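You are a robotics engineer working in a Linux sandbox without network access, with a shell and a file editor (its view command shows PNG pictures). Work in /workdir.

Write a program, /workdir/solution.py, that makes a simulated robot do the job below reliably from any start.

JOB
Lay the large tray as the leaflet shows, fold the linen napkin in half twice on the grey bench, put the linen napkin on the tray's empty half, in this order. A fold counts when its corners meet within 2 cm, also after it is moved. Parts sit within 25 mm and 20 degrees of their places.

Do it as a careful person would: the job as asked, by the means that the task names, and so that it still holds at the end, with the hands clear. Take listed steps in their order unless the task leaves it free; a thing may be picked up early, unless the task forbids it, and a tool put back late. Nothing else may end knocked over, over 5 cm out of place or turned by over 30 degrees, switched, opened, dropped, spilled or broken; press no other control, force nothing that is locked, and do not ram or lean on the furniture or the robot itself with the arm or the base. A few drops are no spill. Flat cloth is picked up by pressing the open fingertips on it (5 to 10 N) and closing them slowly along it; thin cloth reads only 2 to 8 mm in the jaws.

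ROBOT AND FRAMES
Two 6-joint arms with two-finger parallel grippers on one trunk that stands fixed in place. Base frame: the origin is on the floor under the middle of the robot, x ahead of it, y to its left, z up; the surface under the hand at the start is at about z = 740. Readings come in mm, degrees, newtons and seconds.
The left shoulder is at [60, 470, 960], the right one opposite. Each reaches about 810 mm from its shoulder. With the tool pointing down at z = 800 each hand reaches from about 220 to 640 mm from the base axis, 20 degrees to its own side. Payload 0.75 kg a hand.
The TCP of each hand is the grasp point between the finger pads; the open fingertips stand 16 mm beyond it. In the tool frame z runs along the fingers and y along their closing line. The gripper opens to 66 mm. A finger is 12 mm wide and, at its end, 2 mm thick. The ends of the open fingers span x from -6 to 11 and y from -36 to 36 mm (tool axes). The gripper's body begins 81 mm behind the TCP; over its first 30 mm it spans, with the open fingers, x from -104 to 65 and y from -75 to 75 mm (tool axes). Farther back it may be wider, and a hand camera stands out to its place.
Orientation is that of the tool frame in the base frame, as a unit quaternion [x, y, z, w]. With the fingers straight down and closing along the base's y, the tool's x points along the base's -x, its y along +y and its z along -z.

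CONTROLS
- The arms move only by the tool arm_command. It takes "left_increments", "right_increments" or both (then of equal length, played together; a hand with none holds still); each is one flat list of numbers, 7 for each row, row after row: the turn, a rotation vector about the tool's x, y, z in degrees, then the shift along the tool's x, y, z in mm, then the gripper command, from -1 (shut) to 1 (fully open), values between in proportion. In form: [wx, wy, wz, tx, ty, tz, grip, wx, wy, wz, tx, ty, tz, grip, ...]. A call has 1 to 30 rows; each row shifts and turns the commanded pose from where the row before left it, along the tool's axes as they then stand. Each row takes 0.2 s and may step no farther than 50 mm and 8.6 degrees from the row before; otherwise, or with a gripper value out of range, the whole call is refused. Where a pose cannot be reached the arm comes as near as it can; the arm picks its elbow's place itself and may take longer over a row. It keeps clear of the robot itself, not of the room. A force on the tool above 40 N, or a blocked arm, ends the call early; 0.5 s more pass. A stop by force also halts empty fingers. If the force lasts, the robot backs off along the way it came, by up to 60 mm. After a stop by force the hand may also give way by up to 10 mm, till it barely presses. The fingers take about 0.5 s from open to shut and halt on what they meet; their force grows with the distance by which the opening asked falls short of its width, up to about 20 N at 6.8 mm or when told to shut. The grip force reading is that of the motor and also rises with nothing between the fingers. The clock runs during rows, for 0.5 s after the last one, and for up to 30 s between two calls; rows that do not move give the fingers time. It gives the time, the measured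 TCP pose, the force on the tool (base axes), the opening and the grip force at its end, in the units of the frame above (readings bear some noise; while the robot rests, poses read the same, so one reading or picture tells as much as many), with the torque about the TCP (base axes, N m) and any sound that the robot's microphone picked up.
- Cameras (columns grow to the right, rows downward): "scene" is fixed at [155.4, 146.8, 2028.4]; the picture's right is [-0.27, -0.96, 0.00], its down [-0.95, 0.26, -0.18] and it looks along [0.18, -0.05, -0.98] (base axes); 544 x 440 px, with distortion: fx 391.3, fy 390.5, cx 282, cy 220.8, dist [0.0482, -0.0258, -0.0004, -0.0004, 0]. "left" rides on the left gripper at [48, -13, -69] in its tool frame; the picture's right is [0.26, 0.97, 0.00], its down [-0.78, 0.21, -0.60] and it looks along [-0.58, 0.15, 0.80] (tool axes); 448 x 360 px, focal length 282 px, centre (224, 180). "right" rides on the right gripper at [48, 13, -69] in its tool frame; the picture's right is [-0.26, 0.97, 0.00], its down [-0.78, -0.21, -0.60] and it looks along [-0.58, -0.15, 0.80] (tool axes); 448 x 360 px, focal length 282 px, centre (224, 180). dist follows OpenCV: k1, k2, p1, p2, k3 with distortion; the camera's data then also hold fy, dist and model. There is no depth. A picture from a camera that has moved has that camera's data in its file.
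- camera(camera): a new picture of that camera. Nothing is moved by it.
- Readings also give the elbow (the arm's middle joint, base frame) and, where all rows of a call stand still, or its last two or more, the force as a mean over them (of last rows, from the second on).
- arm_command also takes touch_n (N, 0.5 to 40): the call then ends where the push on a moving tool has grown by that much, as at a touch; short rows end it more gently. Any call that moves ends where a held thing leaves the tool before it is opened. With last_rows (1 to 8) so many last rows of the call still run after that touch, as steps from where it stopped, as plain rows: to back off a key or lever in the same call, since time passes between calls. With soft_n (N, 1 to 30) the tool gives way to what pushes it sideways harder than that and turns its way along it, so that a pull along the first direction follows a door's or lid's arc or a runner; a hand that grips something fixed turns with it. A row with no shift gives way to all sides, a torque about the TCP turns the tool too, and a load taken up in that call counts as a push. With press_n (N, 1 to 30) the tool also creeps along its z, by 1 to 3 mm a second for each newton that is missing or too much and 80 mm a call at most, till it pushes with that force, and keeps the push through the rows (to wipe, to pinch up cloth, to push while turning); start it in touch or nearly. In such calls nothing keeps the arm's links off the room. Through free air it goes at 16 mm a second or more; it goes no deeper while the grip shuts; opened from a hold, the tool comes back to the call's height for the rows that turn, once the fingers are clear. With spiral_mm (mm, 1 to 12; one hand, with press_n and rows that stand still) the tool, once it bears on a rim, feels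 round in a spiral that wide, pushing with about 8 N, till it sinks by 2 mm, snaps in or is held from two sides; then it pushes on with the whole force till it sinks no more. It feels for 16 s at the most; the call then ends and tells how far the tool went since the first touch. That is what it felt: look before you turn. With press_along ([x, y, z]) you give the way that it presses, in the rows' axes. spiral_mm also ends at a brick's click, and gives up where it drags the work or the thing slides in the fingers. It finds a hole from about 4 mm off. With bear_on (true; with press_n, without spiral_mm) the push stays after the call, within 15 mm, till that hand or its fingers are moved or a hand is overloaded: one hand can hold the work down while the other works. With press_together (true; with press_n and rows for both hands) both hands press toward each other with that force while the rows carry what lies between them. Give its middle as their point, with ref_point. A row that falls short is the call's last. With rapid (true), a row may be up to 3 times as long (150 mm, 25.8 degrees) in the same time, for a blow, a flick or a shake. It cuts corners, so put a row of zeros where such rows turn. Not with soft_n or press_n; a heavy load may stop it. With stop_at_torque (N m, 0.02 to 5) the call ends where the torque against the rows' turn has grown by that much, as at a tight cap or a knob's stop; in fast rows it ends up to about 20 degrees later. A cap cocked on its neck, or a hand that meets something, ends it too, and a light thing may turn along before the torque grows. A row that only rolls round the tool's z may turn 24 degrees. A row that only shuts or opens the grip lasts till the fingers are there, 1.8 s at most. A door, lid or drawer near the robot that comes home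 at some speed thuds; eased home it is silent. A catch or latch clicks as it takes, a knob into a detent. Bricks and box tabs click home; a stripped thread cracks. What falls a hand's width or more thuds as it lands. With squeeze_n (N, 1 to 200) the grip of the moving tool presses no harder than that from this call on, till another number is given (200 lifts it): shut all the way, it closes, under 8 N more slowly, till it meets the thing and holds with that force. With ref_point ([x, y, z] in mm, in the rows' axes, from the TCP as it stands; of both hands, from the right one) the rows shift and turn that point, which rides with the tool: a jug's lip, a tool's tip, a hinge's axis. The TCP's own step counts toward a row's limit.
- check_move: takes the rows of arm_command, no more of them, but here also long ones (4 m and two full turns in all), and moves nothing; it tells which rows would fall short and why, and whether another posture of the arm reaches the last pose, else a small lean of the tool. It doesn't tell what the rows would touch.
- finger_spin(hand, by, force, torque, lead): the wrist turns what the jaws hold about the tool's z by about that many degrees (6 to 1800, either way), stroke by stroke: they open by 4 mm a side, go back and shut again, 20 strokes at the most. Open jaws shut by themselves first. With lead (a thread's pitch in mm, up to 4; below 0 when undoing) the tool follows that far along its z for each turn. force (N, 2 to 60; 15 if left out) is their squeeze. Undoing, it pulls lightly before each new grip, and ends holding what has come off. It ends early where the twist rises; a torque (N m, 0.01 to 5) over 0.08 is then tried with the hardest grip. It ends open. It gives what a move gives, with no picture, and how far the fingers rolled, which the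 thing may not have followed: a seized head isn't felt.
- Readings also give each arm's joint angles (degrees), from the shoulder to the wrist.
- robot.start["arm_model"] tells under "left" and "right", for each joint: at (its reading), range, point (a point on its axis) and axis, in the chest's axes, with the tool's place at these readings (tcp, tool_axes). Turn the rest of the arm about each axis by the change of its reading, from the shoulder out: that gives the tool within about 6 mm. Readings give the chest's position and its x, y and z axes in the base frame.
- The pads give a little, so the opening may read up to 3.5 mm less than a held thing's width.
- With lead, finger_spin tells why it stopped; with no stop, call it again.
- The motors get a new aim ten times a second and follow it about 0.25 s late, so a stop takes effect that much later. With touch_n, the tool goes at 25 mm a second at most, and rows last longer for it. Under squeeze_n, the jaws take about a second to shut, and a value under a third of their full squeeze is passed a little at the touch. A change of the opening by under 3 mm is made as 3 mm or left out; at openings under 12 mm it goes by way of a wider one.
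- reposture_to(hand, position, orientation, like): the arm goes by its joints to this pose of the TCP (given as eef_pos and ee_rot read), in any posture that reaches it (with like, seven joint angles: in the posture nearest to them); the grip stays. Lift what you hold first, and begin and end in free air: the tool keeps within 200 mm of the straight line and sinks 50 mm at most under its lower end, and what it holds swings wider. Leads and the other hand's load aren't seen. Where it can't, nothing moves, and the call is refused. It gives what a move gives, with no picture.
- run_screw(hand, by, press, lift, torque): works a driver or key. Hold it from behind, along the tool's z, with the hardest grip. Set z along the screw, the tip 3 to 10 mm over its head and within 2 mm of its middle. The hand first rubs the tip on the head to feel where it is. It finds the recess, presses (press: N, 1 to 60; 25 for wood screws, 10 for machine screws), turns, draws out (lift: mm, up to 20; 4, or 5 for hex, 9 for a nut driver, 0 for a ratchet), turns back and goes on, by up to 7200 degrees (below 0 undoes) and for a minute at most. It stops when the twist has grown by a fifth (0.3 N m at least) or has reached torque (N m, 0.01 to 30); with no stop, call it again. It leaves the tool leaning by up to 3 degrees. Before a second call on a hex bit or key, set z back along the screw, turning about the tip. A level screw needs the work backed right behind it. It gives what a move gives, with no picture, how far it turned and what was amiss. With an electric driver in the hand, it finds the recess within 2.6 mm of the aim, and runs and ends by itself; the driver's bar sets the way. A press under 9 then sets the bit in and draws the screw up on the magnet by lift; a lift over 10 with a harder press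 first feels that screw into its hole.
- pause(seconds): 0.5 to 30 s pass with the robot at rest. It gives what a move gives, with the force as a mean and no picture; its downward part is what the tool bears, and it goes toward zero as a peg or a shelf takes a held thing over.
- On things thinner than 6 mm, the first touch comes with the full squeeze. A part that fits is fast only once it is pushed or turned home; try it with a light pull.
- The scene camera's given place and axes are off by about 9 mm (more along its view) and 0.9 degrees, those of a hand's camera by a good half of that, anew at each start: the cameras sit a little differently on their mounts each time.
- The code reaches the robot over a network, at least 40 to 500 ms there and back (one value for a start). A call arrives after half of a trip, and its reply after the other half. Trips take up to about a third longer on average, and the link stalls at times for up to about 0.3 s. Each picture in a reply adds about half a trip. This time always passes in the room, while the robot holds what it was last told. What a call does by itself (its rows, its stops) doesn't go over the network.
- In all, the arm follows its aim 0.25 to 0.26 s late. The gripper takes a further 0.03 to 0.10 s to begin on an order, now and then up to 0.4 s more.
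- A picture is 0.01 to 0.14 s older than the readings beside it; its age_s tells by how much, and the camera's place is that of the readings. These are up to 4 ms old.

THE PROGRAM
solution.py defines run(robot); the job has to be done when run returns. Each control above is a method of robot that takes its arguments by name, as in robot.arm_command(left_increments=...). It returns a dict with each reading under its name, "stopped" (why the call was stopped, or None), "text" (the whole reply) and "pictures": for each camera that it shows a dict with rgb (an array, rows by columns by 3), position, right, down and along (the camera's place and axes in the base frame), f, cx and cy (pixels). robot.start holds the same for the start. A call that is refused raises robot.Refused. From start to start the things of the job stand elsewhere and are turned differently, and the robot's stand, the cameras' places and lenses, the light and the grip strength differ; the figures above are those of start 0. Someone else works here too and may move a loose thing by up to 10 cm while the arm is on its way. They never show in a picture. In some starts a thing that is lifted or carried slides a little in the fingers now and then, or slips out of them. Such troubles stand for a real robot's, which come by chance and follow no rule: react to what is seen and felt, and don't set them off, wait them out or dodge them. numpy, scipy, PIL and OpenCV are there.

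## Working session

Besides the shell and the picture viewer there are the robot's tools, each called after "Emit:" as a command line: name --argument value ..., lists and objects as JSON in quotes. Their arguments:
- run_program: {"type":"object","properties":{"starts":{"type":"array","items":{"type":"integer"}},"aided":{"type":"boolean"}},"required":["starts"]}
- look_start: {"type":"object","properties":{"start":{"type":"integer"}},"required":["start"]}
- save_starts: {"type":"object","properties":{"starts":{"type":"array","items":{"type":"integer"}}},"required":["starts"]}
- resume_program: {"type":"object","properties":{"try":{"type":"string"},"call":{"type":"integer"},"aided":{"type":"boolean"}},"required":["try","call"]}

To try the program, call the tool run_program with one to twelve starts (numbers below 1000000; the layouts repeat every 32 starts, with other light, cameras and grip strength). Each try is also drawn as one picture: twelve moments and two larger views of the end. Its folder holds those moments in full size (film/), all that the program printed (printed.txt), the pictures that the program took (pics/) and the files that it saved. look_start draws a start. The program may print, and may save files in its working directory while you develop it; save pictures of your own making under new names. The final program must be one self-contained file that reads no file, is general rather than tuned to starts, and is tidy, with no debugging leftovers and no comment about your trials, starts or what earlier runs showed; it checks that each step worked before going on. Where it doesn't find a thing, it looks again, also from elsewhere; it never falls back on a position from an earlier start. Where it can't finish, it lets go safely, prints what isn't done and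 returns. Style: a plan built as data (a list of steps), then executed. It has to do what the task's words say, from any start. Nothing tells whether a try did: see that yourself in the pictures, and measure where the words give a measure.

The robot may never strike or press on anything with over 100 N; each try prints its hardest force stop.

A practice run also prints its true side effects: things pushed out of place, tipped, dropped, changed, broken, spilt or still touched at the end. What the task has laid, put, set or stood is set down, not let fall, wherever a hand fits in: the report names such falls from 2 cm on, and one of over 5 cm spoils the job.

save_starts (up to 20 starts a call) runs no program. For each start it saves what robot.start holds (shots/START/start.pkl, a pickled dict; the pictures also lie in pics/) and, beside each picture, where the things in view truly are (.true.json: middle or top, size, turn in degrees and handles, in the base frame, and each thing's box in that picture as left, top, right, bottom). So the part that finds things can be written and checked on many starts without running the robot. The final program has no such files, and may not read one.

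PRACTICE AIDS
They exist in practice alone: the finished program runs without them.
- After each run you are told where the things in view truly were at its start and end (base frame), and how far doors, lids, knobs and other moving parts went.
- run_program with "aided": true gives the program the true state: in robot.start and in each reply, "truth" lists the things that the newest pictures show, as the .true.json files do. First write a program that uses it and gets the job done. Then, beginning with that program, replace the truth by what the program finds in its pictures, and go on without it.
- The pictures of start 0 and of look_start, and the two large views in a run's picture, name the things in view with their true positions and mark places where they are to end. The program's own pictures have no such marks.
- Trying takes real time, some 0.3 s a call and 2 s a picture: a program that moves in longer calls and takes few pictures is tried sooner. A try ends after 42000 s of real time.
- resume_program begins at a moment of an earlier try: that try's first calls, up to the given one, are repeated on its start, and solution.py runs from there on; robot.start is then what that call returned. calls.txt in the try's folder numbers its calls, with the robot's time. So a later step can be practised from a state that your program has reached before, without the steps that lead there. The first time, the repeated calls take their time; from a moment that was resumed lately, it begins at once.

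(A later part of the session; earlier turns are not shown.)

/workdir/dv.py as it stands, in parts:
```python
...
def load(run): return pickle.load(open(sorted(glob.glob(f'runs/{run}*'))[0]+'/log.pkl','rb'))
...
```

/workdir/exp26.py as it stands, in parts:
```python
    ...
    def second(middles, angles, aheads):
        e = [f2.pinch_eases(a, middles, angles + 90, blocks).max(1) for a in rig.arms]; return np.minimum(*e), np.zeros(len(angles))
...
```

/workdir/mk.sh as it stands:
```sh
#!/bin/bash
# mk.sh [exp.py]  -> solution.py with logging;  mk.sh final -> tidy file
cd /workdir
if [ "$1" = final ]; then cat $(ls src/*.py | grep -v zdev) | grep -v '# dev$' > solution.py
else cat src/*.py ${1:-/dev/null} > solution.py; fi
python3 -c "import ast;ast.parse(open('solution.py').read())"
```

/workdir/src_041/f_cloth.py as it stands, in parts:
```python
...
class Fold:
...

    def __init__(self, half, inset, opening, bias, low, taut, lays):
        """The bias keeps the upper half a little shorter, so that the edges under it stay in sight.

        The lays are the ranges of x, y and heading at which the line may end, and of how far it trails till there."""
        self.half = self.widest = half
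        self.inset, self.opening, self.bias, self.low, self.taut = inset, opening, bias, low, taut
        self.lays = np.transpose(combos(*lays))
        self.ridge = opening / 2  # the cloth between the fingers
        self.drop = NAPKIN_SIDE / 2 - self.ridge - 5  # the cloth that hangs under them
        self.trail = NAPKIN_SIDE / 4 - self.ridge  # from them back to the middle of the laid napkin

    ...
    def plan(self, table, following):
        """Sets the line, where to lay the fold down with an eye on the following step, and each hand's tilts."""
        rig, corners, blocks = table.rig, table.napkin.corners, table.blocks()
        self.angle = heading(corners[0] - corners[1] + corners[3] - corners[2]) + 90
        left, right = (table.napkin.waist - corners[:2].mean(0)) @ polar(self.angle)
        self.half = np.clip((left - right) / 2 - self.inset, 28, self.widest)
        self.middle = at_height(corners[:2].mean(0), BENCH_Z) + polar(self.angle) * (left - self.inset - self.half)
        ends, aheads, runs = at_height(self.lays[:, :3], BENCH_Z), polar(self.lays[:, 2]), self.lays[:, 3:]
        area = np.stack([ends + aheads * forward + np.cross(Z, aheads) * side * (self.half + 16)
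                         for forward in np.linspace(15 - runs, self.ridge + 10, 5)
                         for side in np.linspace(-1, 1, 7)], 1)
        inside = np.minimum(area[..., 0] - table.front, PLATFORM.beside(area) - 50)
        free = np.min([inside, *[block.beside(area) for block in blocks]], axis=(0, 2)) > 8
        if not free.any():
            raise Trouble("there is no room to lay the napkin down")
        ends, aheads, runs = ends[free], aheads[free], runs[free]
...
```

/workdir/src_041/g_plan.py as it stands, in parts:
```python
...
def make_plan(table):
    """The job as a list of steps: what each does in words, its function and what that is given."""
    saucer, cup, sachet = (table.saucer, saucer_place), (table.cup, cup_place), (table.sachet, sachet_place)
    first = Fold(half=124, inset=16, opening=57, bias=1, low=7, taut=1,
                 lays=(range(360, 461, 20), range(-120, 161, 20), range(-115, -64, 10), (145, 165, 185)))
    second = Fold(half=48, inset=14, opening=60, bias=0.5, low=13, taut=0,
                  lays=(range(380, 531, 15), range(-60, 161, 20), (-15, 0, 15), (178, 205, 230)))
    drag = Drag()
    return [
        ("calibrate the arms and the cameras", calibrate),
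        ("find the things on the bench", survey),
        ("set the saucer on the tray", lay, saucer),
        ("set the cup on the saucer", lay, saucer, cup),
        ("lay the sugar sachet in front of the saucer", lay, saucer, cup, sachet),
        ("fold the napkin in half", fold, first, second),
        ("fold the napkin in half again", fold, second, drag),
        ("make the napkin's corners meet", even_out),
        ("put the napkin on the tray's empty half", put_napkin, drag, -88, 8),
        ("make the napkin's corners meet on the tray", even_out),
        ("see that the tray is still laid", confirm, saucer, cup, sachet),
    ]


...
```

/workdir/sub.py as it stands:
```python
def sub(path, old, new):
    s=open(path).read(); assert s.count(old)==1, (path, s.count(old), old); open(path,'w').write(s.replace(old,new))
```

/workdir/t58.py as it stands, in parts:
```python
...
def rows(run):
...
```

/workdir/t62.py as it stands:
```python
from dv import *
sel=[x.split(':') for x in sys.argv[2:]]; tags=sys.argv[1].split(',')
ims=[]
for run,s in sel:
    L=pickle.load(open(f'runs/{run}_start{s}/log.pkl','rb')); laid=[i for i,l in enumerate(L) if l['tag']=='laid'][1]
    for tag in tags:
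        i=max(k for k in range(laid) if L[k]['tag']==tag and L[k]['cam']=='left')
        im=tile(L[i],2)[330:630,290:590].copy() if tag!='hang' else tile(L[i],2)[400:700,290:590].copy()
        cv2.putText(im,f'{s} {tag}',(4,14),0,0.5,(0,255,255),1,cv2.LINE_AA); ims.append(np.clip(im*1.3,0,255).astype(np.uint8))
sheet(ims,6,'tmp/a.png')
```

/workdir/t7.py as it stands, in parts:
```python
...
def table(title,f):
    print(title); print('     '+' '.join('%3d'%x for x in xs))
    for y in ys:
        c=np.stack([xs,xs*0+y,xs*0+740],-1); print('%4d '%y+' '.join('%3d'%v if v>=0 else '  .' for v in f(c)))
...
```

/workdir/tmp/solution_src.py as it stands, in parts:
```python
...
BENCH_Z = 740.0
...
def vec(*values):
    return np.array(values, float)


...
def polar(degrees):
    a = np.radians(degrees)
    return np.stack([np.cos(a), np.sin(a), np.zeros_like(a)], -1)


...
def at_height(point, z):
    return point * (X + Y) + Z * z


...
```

View /workdir/tmp/a.png

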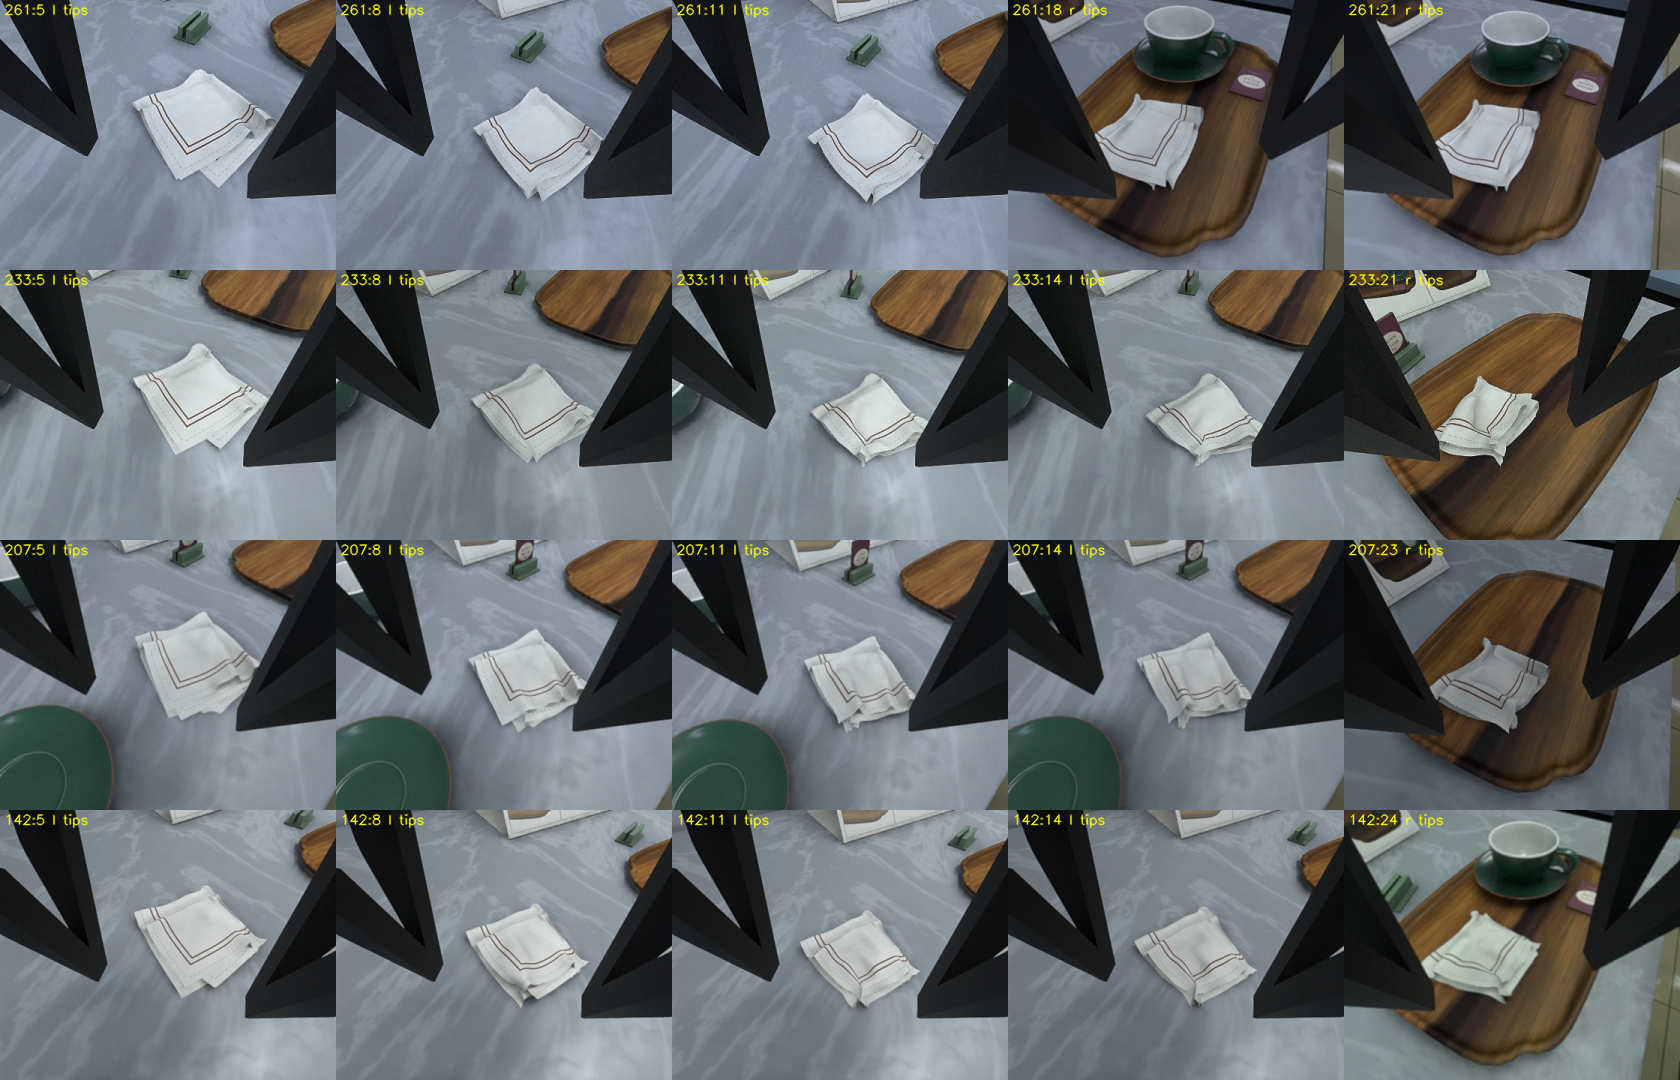

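```bash
cd /workdir && sed -i "s/i=max(k for k in range(laid) if L\[k\]\['tag'\]==tag and L\[k\]\['cam'\]=='left')/i=max([k for k in range(laid) if L[k]['tag']==tag and L[k]['cam']=='left'] or [laid])/" t62.py && python3 t62.py pinch,hang 041:261 040:233 039:207 039:201 037:142 038:160 037:135 039:206 039:193 041:262 041:265 041:267 && echo ok
```

```text
ok
```

View /workdir/tmp/a.png

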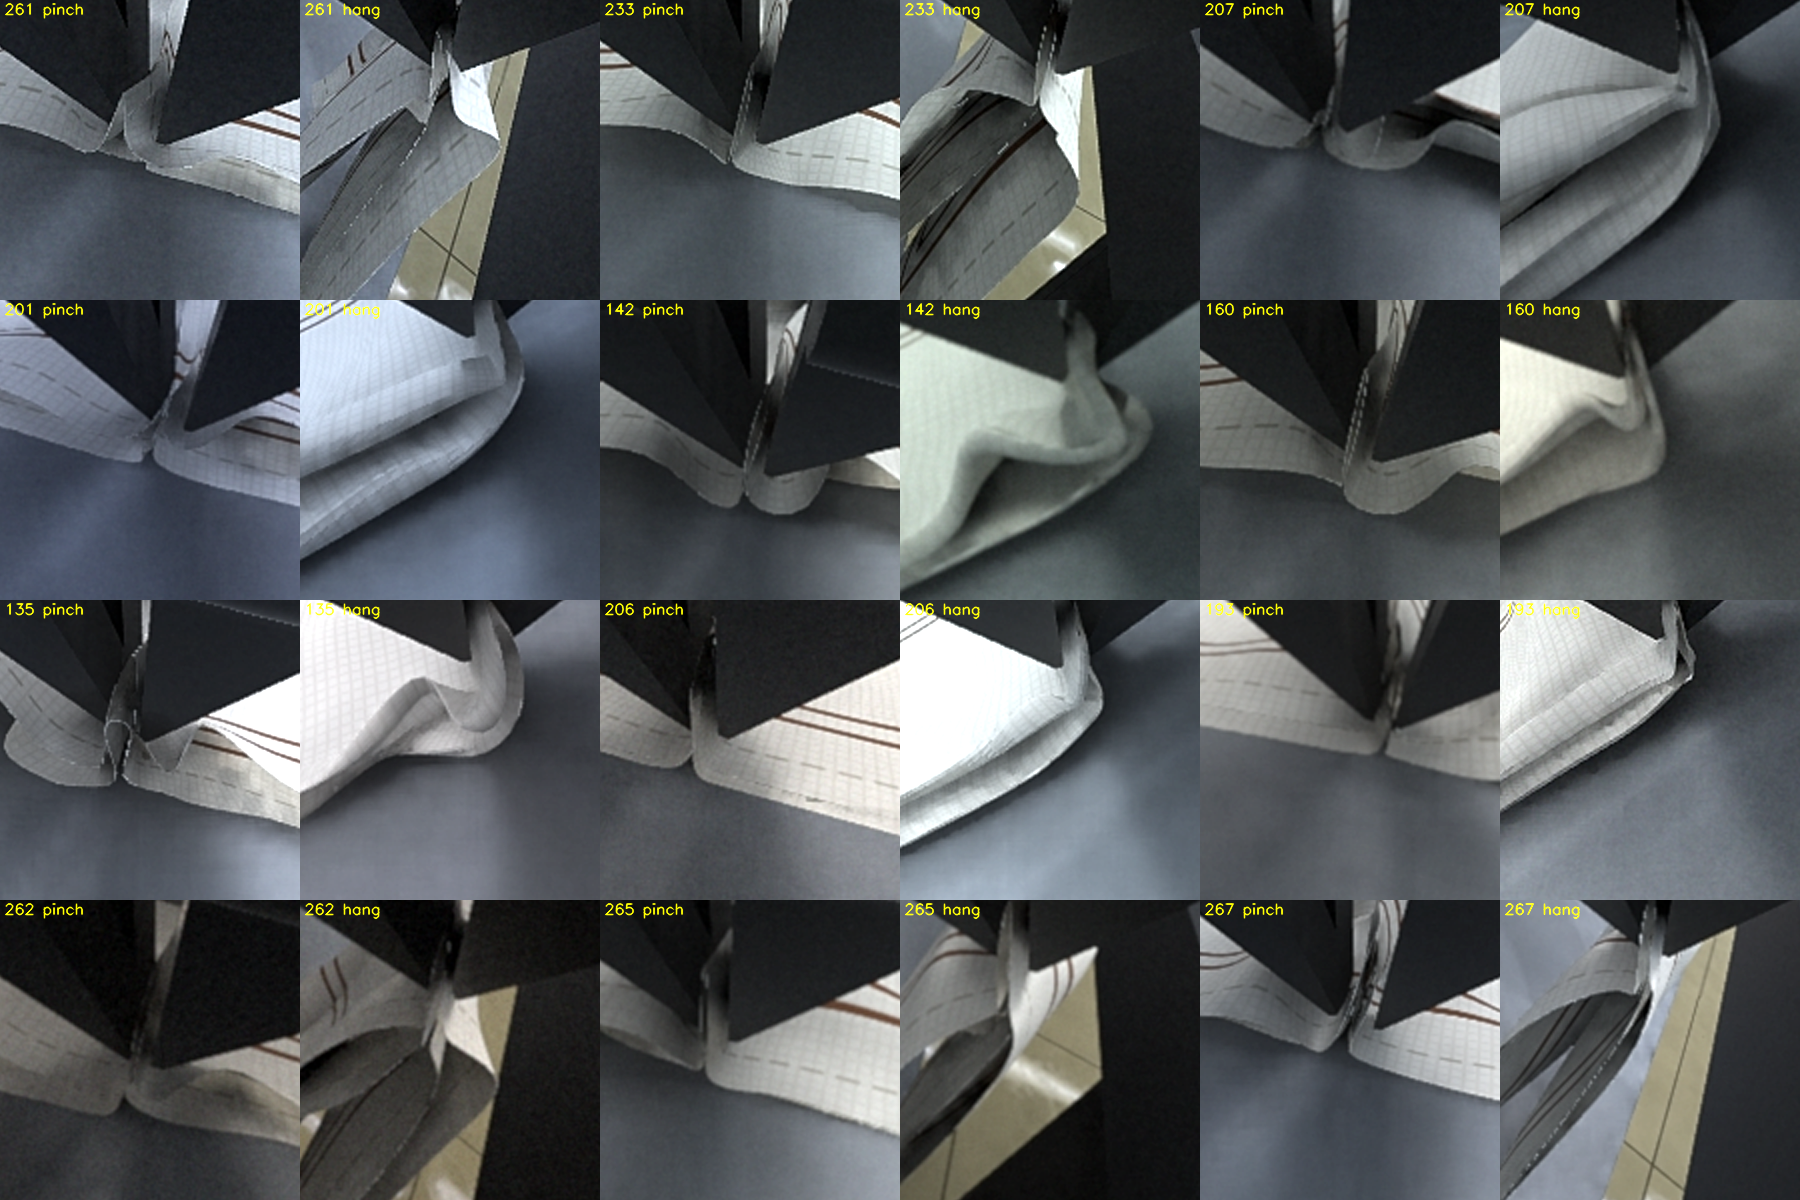

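```bash
cd /workdir && cat > t63.py <<'E'
from t58 import *
out=[]
for run in sys.argv[1:]:
    R={r['s']:r for r in rows(run)}
    for s,r in R.items():
        C=pickle.load(open(f'runs/{run}_start{s}/calls.pkl','rb'))
        both=[k for k,c in enumerate(C) if len(c['moved'])==2 and c['arms']['left']['grip']<-.9 and c['arms']['right']['grip']<-.9]
        groups=np.split(both,np.flatnonzero(np.diff(both)>1)+1); g=groups[-1]; g1=groups[0]
        f=lambda g,a:[(C[k]['reply'][a+'_width']) for k in g if not C[k]['options']]
        inner=max(np.hypot(*(r['pts'][1]-r['pts'][0])),np.hypot(*r['pts'][2]))
        out.append((inner,f"{s:>3} inner {inner:2.0f} all {r['spread']:2.0f} F1 {r['f1'][0][0]:3.0f} {r['f1'][1][0]:3.0f} L {f(g,'left')} g {C[g[-1]]['reply']['left_finger_force']} | F1 L {f(g1,'left')[-1]} g {C[g1[-1]]['reply']['left_finger_force']}"))
for _,l in sorted(out): print(l)
E
python3 t63.py 036 037 038 039 040 041 | cut -c1-120
```

```text
 98 inner  5 all 11 F1   3  -3 L [1.8, 1.8, 1.7, 1.8] g 33.0 | F1 L 1.6 g 32.8
262 inner  6 all  6 F1   0  -8 L [2.0, 1.9, 1.9, 2.0, 1.9] g 23.4 | F1 L 1.6 g 24.7
202 inner  6 all  6 F1   2   0 L [2.0, 2.0, 2.0, 2.0] g 30.3 | F1 L 1.6 g 30.1
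224 inner  7 all 16 F1   1 -11 L [1.9, 1.9, 1.9, 1.9, 1.9] g 33.5 | F1 L 1.5 g 32.8
256 inner  7 all 12 F1  -6  -3 L [1.9, 1.9, 1.9, 1.9, 1.9] g 33.2 | F1 L 1.9 g 3.6
197 inner  7 all 11 F1   7  -2 L [2.0, 1.7, 1.7, 1.7] g 29.2 | F1 L 1.7 g 28.9
194 inner  7 all 12 F1  -2  -4 L [2.0, 2.0, 2.0, 2.0] g 31.4 | F1 L 1.6 g 30.9
264 inner  7 all 22 F1   1   1 L [2.1, 2.1, 2.1, 2.1, 2.1] g 32.8 | F1 L 1.6 g 33.1
143 inner  7 all 11 F1   5   1 L [3.2, 2.2, 2.2, 2.2] g 23.1 | F1 L 1.8 g 23.4
265 inner  7 all  8 F1   7  -1 L [1.9, 1.9, 1.9, 1.9, 1.9] g 33.3 | F1 L 1.7 g 33.5
226 inner  8 all 14 F1  -2  -4 L [2.0, 2.0, 2.0, 2.0, 2.0] g 25.4 | F1 L 2.0 g 3.0
235 inner  8 all 10 F1   2   1 L [2.2, 2.0, 2.0, 2.0, 2.0] g 28.8 | F1 L 1.9 g 5.5
 96 inner  8 all  8 F1  -0   3 L [1.8, 1.8, 1.8, 1.8] g 32.3 | F1 L 1.4 g 33.1
260 inner  8 all  9 F1   4   2 L [2.0, 2.0, 2.0, 2.0, 2.0] g 20.6 | F1 L 1.9 g 20.9
237 inner  9 all 12 F1  -5  -4 L [2.0, 2.0, 2.0, 2.0, 2.0] g 33.2 | F1 L 1.6 g 33.2
136 inner  9 all 16 F1   1   2 L [4.3, 1.9, 1.9, 1.9] g 22.1 | F1 L 1.7 g 22.0
106 inner  9 all 11 F1   7   7 L [2.4, 2.1, 2.1, 2.1] g 4.5 | F1 L 1.5 g 31.9
267 inner  9 all 12 F1   4   1 L [6.5, 1.9, 1.9, 1.9, 1.9] g 20.4 | F1 L 1.5 g 20.8
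100 inner  9 all 14 F1  -8 -10 L [3.7, 1.9, 1.9, 1.9] g 22.1 | F1 L 0.0 g 11.7
139 inner  9 all  9 F1   5   5 L [1.8, 1.8, 1.8, 1.8] g 28.1 | F1 L 1.5 g 28.0
266 inner 10 all 15 F1   7   0 L [1.9, 1.9, 1.9, 1.9, 1.9] g 30.2 | F1 L 1.6 g 29.5
229 inner 10 all 20 F1   4   6 L [1.9, 1.9, 1.9, 1.9, 1.9] g 33.0 | F1 L 1.6 g 32.9
164 inner 10 all 14 F1  -9  -9 L [3.6, 1.6, 1.6, 1.6] g 24.8 | F1 L 1.6 g 25.1
103 inner 11 all 12 F1   5   5 L [3.6, 2.0, 2.0, 2.0] g 25.9 | F1 L 1.7 g 25.6
167 inner 11 all 11 F1  -6 -12 L [2.0, 2.0, 2.0, 2.0] g 31.2 | F1 L 1.5 g 30.9
132 inner 12 all 13 F1   5  -0 L [2.7, 2.3, 2.3, 2.3] g 3.9 | F1 L 1.6 g 33.3
105 inner 12 all 13 F1  -6  -0 L [2.0, 2.0, 2.0, 2.0] g 21.7 | F1 L 1.6 g 22.6
263 inner 12 all 12 F1 -11  -9 L [1.9, 1.9, 1.6, 1.9, 1.6] g 32.3 | F1 L 1.6 g 33.7
166 inner 12 all 12 F1  16   1 L [4.9, 1.8, 1.8, 1.8] g 24.2 | F1 L 1.8 g 22.2
192 inner 13 all 17 F1  -3  -4 L [1.8, 1.8, 1.8, 1.8] g 32.9 | F1 L 1.8 g 28.8
134 inner 13 all 16 F1  10   1 L [1.9, 1.9, 1.9, 1.9] g 33.3 | F1 L 1.6 g 33.2
259 inner 14 all 14 F1   4   7 L [1.9, 1.9, 1.9, 1.9, 1.9] g 32.8 | F1 L 1.7 g 32.6
195 inner 14 all 14 F1   9   6 L [2.0, 2.0, 2.0, 2.0] g 25.2 | F1 L 1.7 g 20.0
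228 inner 14 all 15 F1  -3  -1 L [5.4, 1.9, 1.9, 1.9, 1.9] g 22.9 | F1 L 2.2 g 2.9
196 inner 15 all 17 F1  -5  -7 L [1.9, 1.9, 1.9, 1.9] g 23.8 | F1 L 1.7 g 23.7
257 inner 15 all 15 F1  -2  -4 L [2.0, 2.0, 2.0, 2.0, 2.0] g 32.7 | F1 L 2.0 g 4.5
238 inner 16 all 25 F1  -2  -2 L [1.9, 1.9, 1.9, 1.9, 1.9] g 26.7 | F1 L 1.9 g 27.3
258 inner 16 all 16 F1   6  -2 L [1.9, 1.9, 1.9, 1.9, 1.9] g 32.6 | F1 L 1.6 g 32.6
203 inner 16 all 16 F1  -2 -11 L [1.8, 1.8, 1.8, 1.8] g 32.6 | F1 L 1.6 g 33.0
175 inner 17 all 25 F1  -0   4 L [2.1, 2.0, 2.0, 2.0] g 23.9 | F1 L 1.7 g 21.0
133 inner 19 all 19 F1   9  14 L [2.6, 1.8, 1.8, 1.8] g 29.6 | F1 L 1.6 g 29.8
231 inner 19 all 31 F1   0   0 L [2.1, 2.1, 2.1, 1.9, 1.9] g 29.6 | F1 L 1.9 g 28.4
225 inner 20 all 20 F1  -8  -7 L [2.0, 2.0, 2.0, 2.0, 2.0] g 25.9 | F1 L 1.8 g 25.9
104 inner 20 all 24 F1   7   6 L [1.8, 1.8, 1.8, 1.8] g 32.8 | F1 L 1.4 g 33.3
227 inner 21 all 25 F1  -1  -0 L [1.9, 1.9, 1.9, 1.9, 1.9] g 33.6 | F1 L 1.9 g 33.2
174 inner 22 all 22 F1  13   4 L [1.8, 1.8, 1.8, 1.8] g 32.9 | F1 L 1.6 g 33.2
193 inner 23 all 26 F1  -9  -7 L [3.6, 1.8, 1.8, 1.8] g 28.3 | F1 L 1.8 g 27.6
199 inner 24 all 24 F1  -2  -2 L [4.9, 1.9, 1.9, 1.9, 1.9] g 22.8 | F1 L 1.7 g 22.3
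206 inner 24 all 24 F1  -3  -0 L [3.5, 1.8, 1.8, 1.8] g 32.7 | F1 L 1.6 g 27.5
239 inner 29 all 29 F1  12  -1 L [1.9, 1.9, 1.9, 1.9, 1.9] g 33.0 | F1 L 1.9 g 3.4
128 inner 29 all 29 F1  -1  -0 L [4.9, 1.6, 1.6, 1.6] g 26.1 | F1 L 1.6 g 26.1
162 inner 34 all 34 F1  15   7 L [1.8, 1.8, 1.8, 1.8] g 33.4 | F1 L 1.6 g 32.8
142 inner 34 all 36 F1  14  18 L [1.7, 1.7, 1.7, 1.7] g 32.9 | F1 L 0.0 g 25.0
261 inner 39 all 42 F1   9  -2 L [4.0, 1.8, 1.8, 1.8, 1.8] g 25.8 | F1 L 1.8 g 25.9
201 inner 39 all 43 F1  -7  -8 L [4.2, 1.7, 1.7, 1.7] g 33.2 | F1 L 1.5 g 32.7
233 inner 46 all 46 F1  18   7 L [2.0, 2.0, 2.0, 1.8, 1.8] g 27.2 | F1 L 1.6 g 27.6
207 inner 48 all 49 F1   7  -5 L [3.1, 1.6, 1.6, 1.6] g 27.7 | F1 L 1.6 g 28.5
160 inner 48 all 48 F1  18  12 L [1.9, 1.9, 1.9, 1.9] g 27.2 | F1 L 1.7 g 26.8
135 inner 60 all 62 F1   5  55 L [2.1, 1.9, 1.9, 1.9] g 32.8 | F1 L 0.0 g 26.0
```

```bash
cd /workdir && python3 - <<'E'
from sub import sub
f='src/f_cloth.py'
sub(f,"def __init__(self, half, inset, opening, bias, low, taut, lays):","def __init__(self, half, insets, opening, bias, low, taut, lays):")
sub(f,"self.inset, self.opening, self.bias, self.low, self.taut = inset, opening, bias, low, taut","self.insets, self.opening, self.bias, self.low, self.taut = insets, opening, bias, low, taut")
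sub(f,"""        left, right = (table.napkin.waist - corners[:2].mean(0)) @ polar(self.angle)
        self.half = np.clip((left - right) / 2 - self.inset, 28, self.widest)
        self.middle = at_height(corners[:2].mean(0), BENCH_Z) + polar(self.angle) * (left - self.inset - self.half)
""","""        left, right = (table.napkin.waist - corners[:2].mean(0)) @ polar(self.angle) + vec(-1, 1) * self.insets
        self.half = np.clip((left - right) / 2, 28, self.widest)
        self.middle = at_height(corners[:2].mean(0), BENCH_Z) + polar(self.angle) * (left - self.half)
""")
f='src/g_plan.py'
sub(f,"half=124, inset=16,","half=124, insets=(16, 16),")
sub(f,"half=48, inset=14,","half=48, insets=(14, 14),")
E
cat > exp.py <<'E'
_make_plan = make_plan
def make_plan(table):
    plan = _make_plan(table); first, second = plan[5][2], plan[6][2]
    first.bias, second.insets, second.half = -3, (22, 14), 44
    return plan[:2] + plan[5:8]
E
./mk.sh exp.py; grep "plan fold" runs/041_*/notes.txt | awk 'NR%2==0' | sed 's/.*to//' | cut -c1-110; cat dry.py | head -40
```

```text
 [470.   0. 740.] 90.0 [36. 30. 10.] [36. 30. 10.] ease 9.0 run 230.0 half 41.05
 [470. -20. 740.] 90.0 [40. 30. 10.] [44. 30. 20.] ease 6.29 run 230.0 half 41.35
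 [470.   0. 740.] 90.0 [36. 30. 10.] [36. 30. 10.] ease 9.0 run 230.0 half 43.55
 [470. 100. 740.] 75.0 [36. 30. 10.] [36. 30.  0.] ease 6.5 run 230.0 half 40.85
 [470.   0. 740.] 90.0 [36. 30. 10.] [36. 30. 10.] ease 9.0 run 230.0 half 44.36
 [470.   0. 740.] 90.0 [36. 30. 10.] [36. 30. 10.] ease 9.0 run 230.0 half 42.65
 [470.   0. 740.] 90.0 [36. 30. 10.] [36. 30. 10.] ease 9.0 run 230.0 half 43.01
 [470.   0. 740.] 90.0 [36. 30. 10.] [36. 30. 10.] ease 9.0 run 230.0 half 44.19
 [470.   0. 740.] 90.0 [36. 30. 10.] [36. 30. 10.] ease 9.0 run 230.0 half 40.19
 [485.  60. 740.] 75.0 [32. 30.  0.] [44. 30. 20.] ease 7.53 run 230.0 half 48.0
 [470.   0. 740.] 90.0 [36. 30. 10.] [36. 30. 10.] ease 9.0 run 230.0 half 44.91
 [470.   0. 740.] 90.0 [36. 30. 10.] [36. 30. 10.] ease 9.0 run 230.0 half 42.97
"""Kinematic dry run of solution.py with perception replaced by the start's truth and the program's own beliefs."""
import sys,os,time
from fake import *
for n in sys.argv[1:]:
    G={'__name__':'sol'}; exec(compile(open('solution.py').read(),'solution.py','exec'),G)
    f=Fake(int(n),G); T=f.start['truth']; A=np.array
    def see(self,th,view,around,reach):
        if th.centre is None:
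            p=G['true_place'](T,th.name); b=G['thing'](T,'grey bench')['top']
            if th.name=='tray': p=A([b[0]-170,b[1]-265,740.]),0.
            if th.name=='leaflet' and not p: p=A([780,b[1]-250,740.]),0.
            if th.name=='napkin': c=A(G['thing'](T,'linen napkin')['own_corners']); p=p[0],G['wrap'](G['heading'](c[0]-c[1]),90)
            th.centre,th.yaw=p[0],G['wrap'](p[1],th.symmetry)
            if th.name=='sugar sachet': th.holder.centre,th.holder.yaw=th.centre,th.yaw
        th.centre=G['at_height'](th.centre,self.level(th,th.centre))
        if th.name=='napkin': th.size=th.sizes[th.folds][0]; th.corners=th.outline(th.centre,th.yaw); th.waist=(th.corners[::2]+th.corners[1::2])/2
        return True
    G['Table'].see=see; G['Thing'].still_there=lambda *a:True; G['front_edge']=lambda t:t.tray.centre[0]-194; G['Napkin'].as_seen=lambda s,v,p:p
    G['Napkin'].tips=lambda s,v:s.corners[1]+np.array([[-1],[1]])*G['polar'](s.yaw+45*(int(n)%4))*(10 if setattr(s,'n',getattr(s,'n',0)+1) or s.n%2 else 3)
    G['calibrate']=lambda t:see(t,t.napkin,0,0,0)
    G['report']=lambda *a:0; G['FRICTION']=G['FRICTION']*0
    os.chdir('tmp'); t0=time.time(); G['run'](f); os.chdir('..')
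    print(n,'t',round(f.t),'calls',f.calls,f'cpu {time.time()-t0:.0f}')
    for x in G['NOTES']:
        if x.startswith(('Trace','plan','TROUBLE','option taken','lean','STOP')): print('    ',x.split('tool')[0][:900 if x[0]=='T' else 150])
```

```bash
cd /workdir && sed -i 's/-3, (22, 14), 44/-3, (21, 12), 46/' exp.py && ./mk.sh exp.py && python3 dry.py 0 1 3 7 9 2>&1 | cut -c1-170
```

```text
0 t 145 calls 54 cpu 3
     plan fold [400. -50. 740.] 92.05 to [ 400. -120.  740.] 165.0 [  8. -30.  10.] [  0. -30. -20.] ease 6.82 run 145.0 half 124.0
     plan fold [409.6 -84.3 740. ] 75.0 to [470. -40. 740.] 90.0 [36. 30.  0.] [36. 30. 20.] ease 6.82 run 230.0 half 44.5
     plan corner left 45.0 0.0 -90.0 16.0 9.0
     plan corner left 45.0 0.0 -90.0 0.0 9.0
     plan corner left 0.0 0.0 -90.0 16.0 9.0
     plan corner left 45.0 0.0 -90.0 16.0 9.0
     plan corner left 45.0 0.0 -90.0 0.0 9.0
1 t 145 calls 54 cpu 2
     plan fold [450. -50. 740.] 92.05 to [ 400. -120.  740.] 165.0 [  8. -30.  10.] [  0. -30. -20.] ease 6.82 run 145.0 half 124.0
     plan fold [409.6 -84.3 740. ] 75.0 to [470. -40. 740.] 90.0 [36. 30.  0.] [36. 30. 20.] ease 6.82 run 230.0 half 44.5
     plan corner left 45.0 0.0 -90.0 16.0 9.0
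     plan corner left 45.0 0.0 -90.0 0.0 9.0
     plan corner left 45.0 0.0 -90.0 16.0 9.0
     plan corner left 45.0 0.0 -90.0 16.0 9.0
     plan corner left 45.0 0.0 -90.0 0.0 9.0
3 t 146 calls 55 cpu 2
     plan fold [343. 234. 740.] 89.59 to [400.  80. 740.] 5.0 [  8.  20. -20.] [20. 30. 20.] ease 2.18 run 145.0 half 124.0
     lean changed left 2 -4.0 [1.5 4.6]
     lean changed left 2 -4.0 [2.2 7.1]
     plan fold [396.8 116.9 740. ] 95.0 to [470. 100. 740.] 75.0 [ 36.  30. -10.] [36. 30.  0.] ease 6.61 run 230.0 half 44.5
     plan corner left 30.0 0.0 -90.0 16.0 9.0
     plan corner left 30.0 0.0 -90.0 0.0 9.0
     plan corner left 120.0 0.0 -90.0 16.0 9.0
     plan corner left 30.0 0.0 -90.0 16.0 9.0
     plan corner left 30.0 0.0 -90.0 0.0 9.0
call 36 left slack 0.9 dq 44 [405. -18. 783.]
7 t 148 calls 54 cpu 2
     plan fold [ 450. -150.  740.] 92.05 to [ 400. -120.  740.] 165.0 [ 16. -30.  10.] [  0. -30. -20.] ease 3.93 run 145.0 half 124.0
     plan fold [409.6 -84.3 740. ] 75.0 to [440. -60. 740.] 105.0 [ 36.  30. -30.] [36. 30. 10.] ease 1.48 run 178.0 half 44.5
     lean changed left 2 -4.0 [0.9 4.4]
     lean changed left 2 -4.0 [1.7 4.3]
     lean changed left 2 -8.0 [-0.  6.]
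     plan corner left 60.0 0.0 -90.0 16.0 9.0
     plan corner left 60.0 0.0 -90.0 0.0 9.0
     plan corner left 150.0 0.0 90.0 16.0 9.0
     plan corner left 60.0 0.0 -90.0 16.0 9.0
     plan corner left 60.0 0.0 -90.0 0.0 9.0
9 t 139 calls 54 cpu 3
     plan fold [442.  42. 740.] 95.32 to [440.  40. 740.] 15.0 [ -4.  30. -30.] [12. 30. 30.] ease 7.76 run 185.0 half 124.0
     lean changed left 1.2 -8.0 [-6.   5.8]
     lean changed left 1.3 -8.0 [-6.   7.2]
     plan fold [430.4  75.7 740. ] 105.0 to [485.  40. 740.] 75.0 [36. 30.  0.] [40. 30. 20.] ease 8.0 run 230.0 half 44.5
     plan corner left 30.0 0.0 -90.0 16.0 9.0
     plan corner left 30.0 0.0 -90.0 0.0 9.0
     plan corner left 30.0 0.0 -90.0 16.0 9.0
     plan corner left 30.0 0.0 -90.0 16.0 9.0
     plan corner left 30.0 0.0 -90.0 0.0 9.0
```

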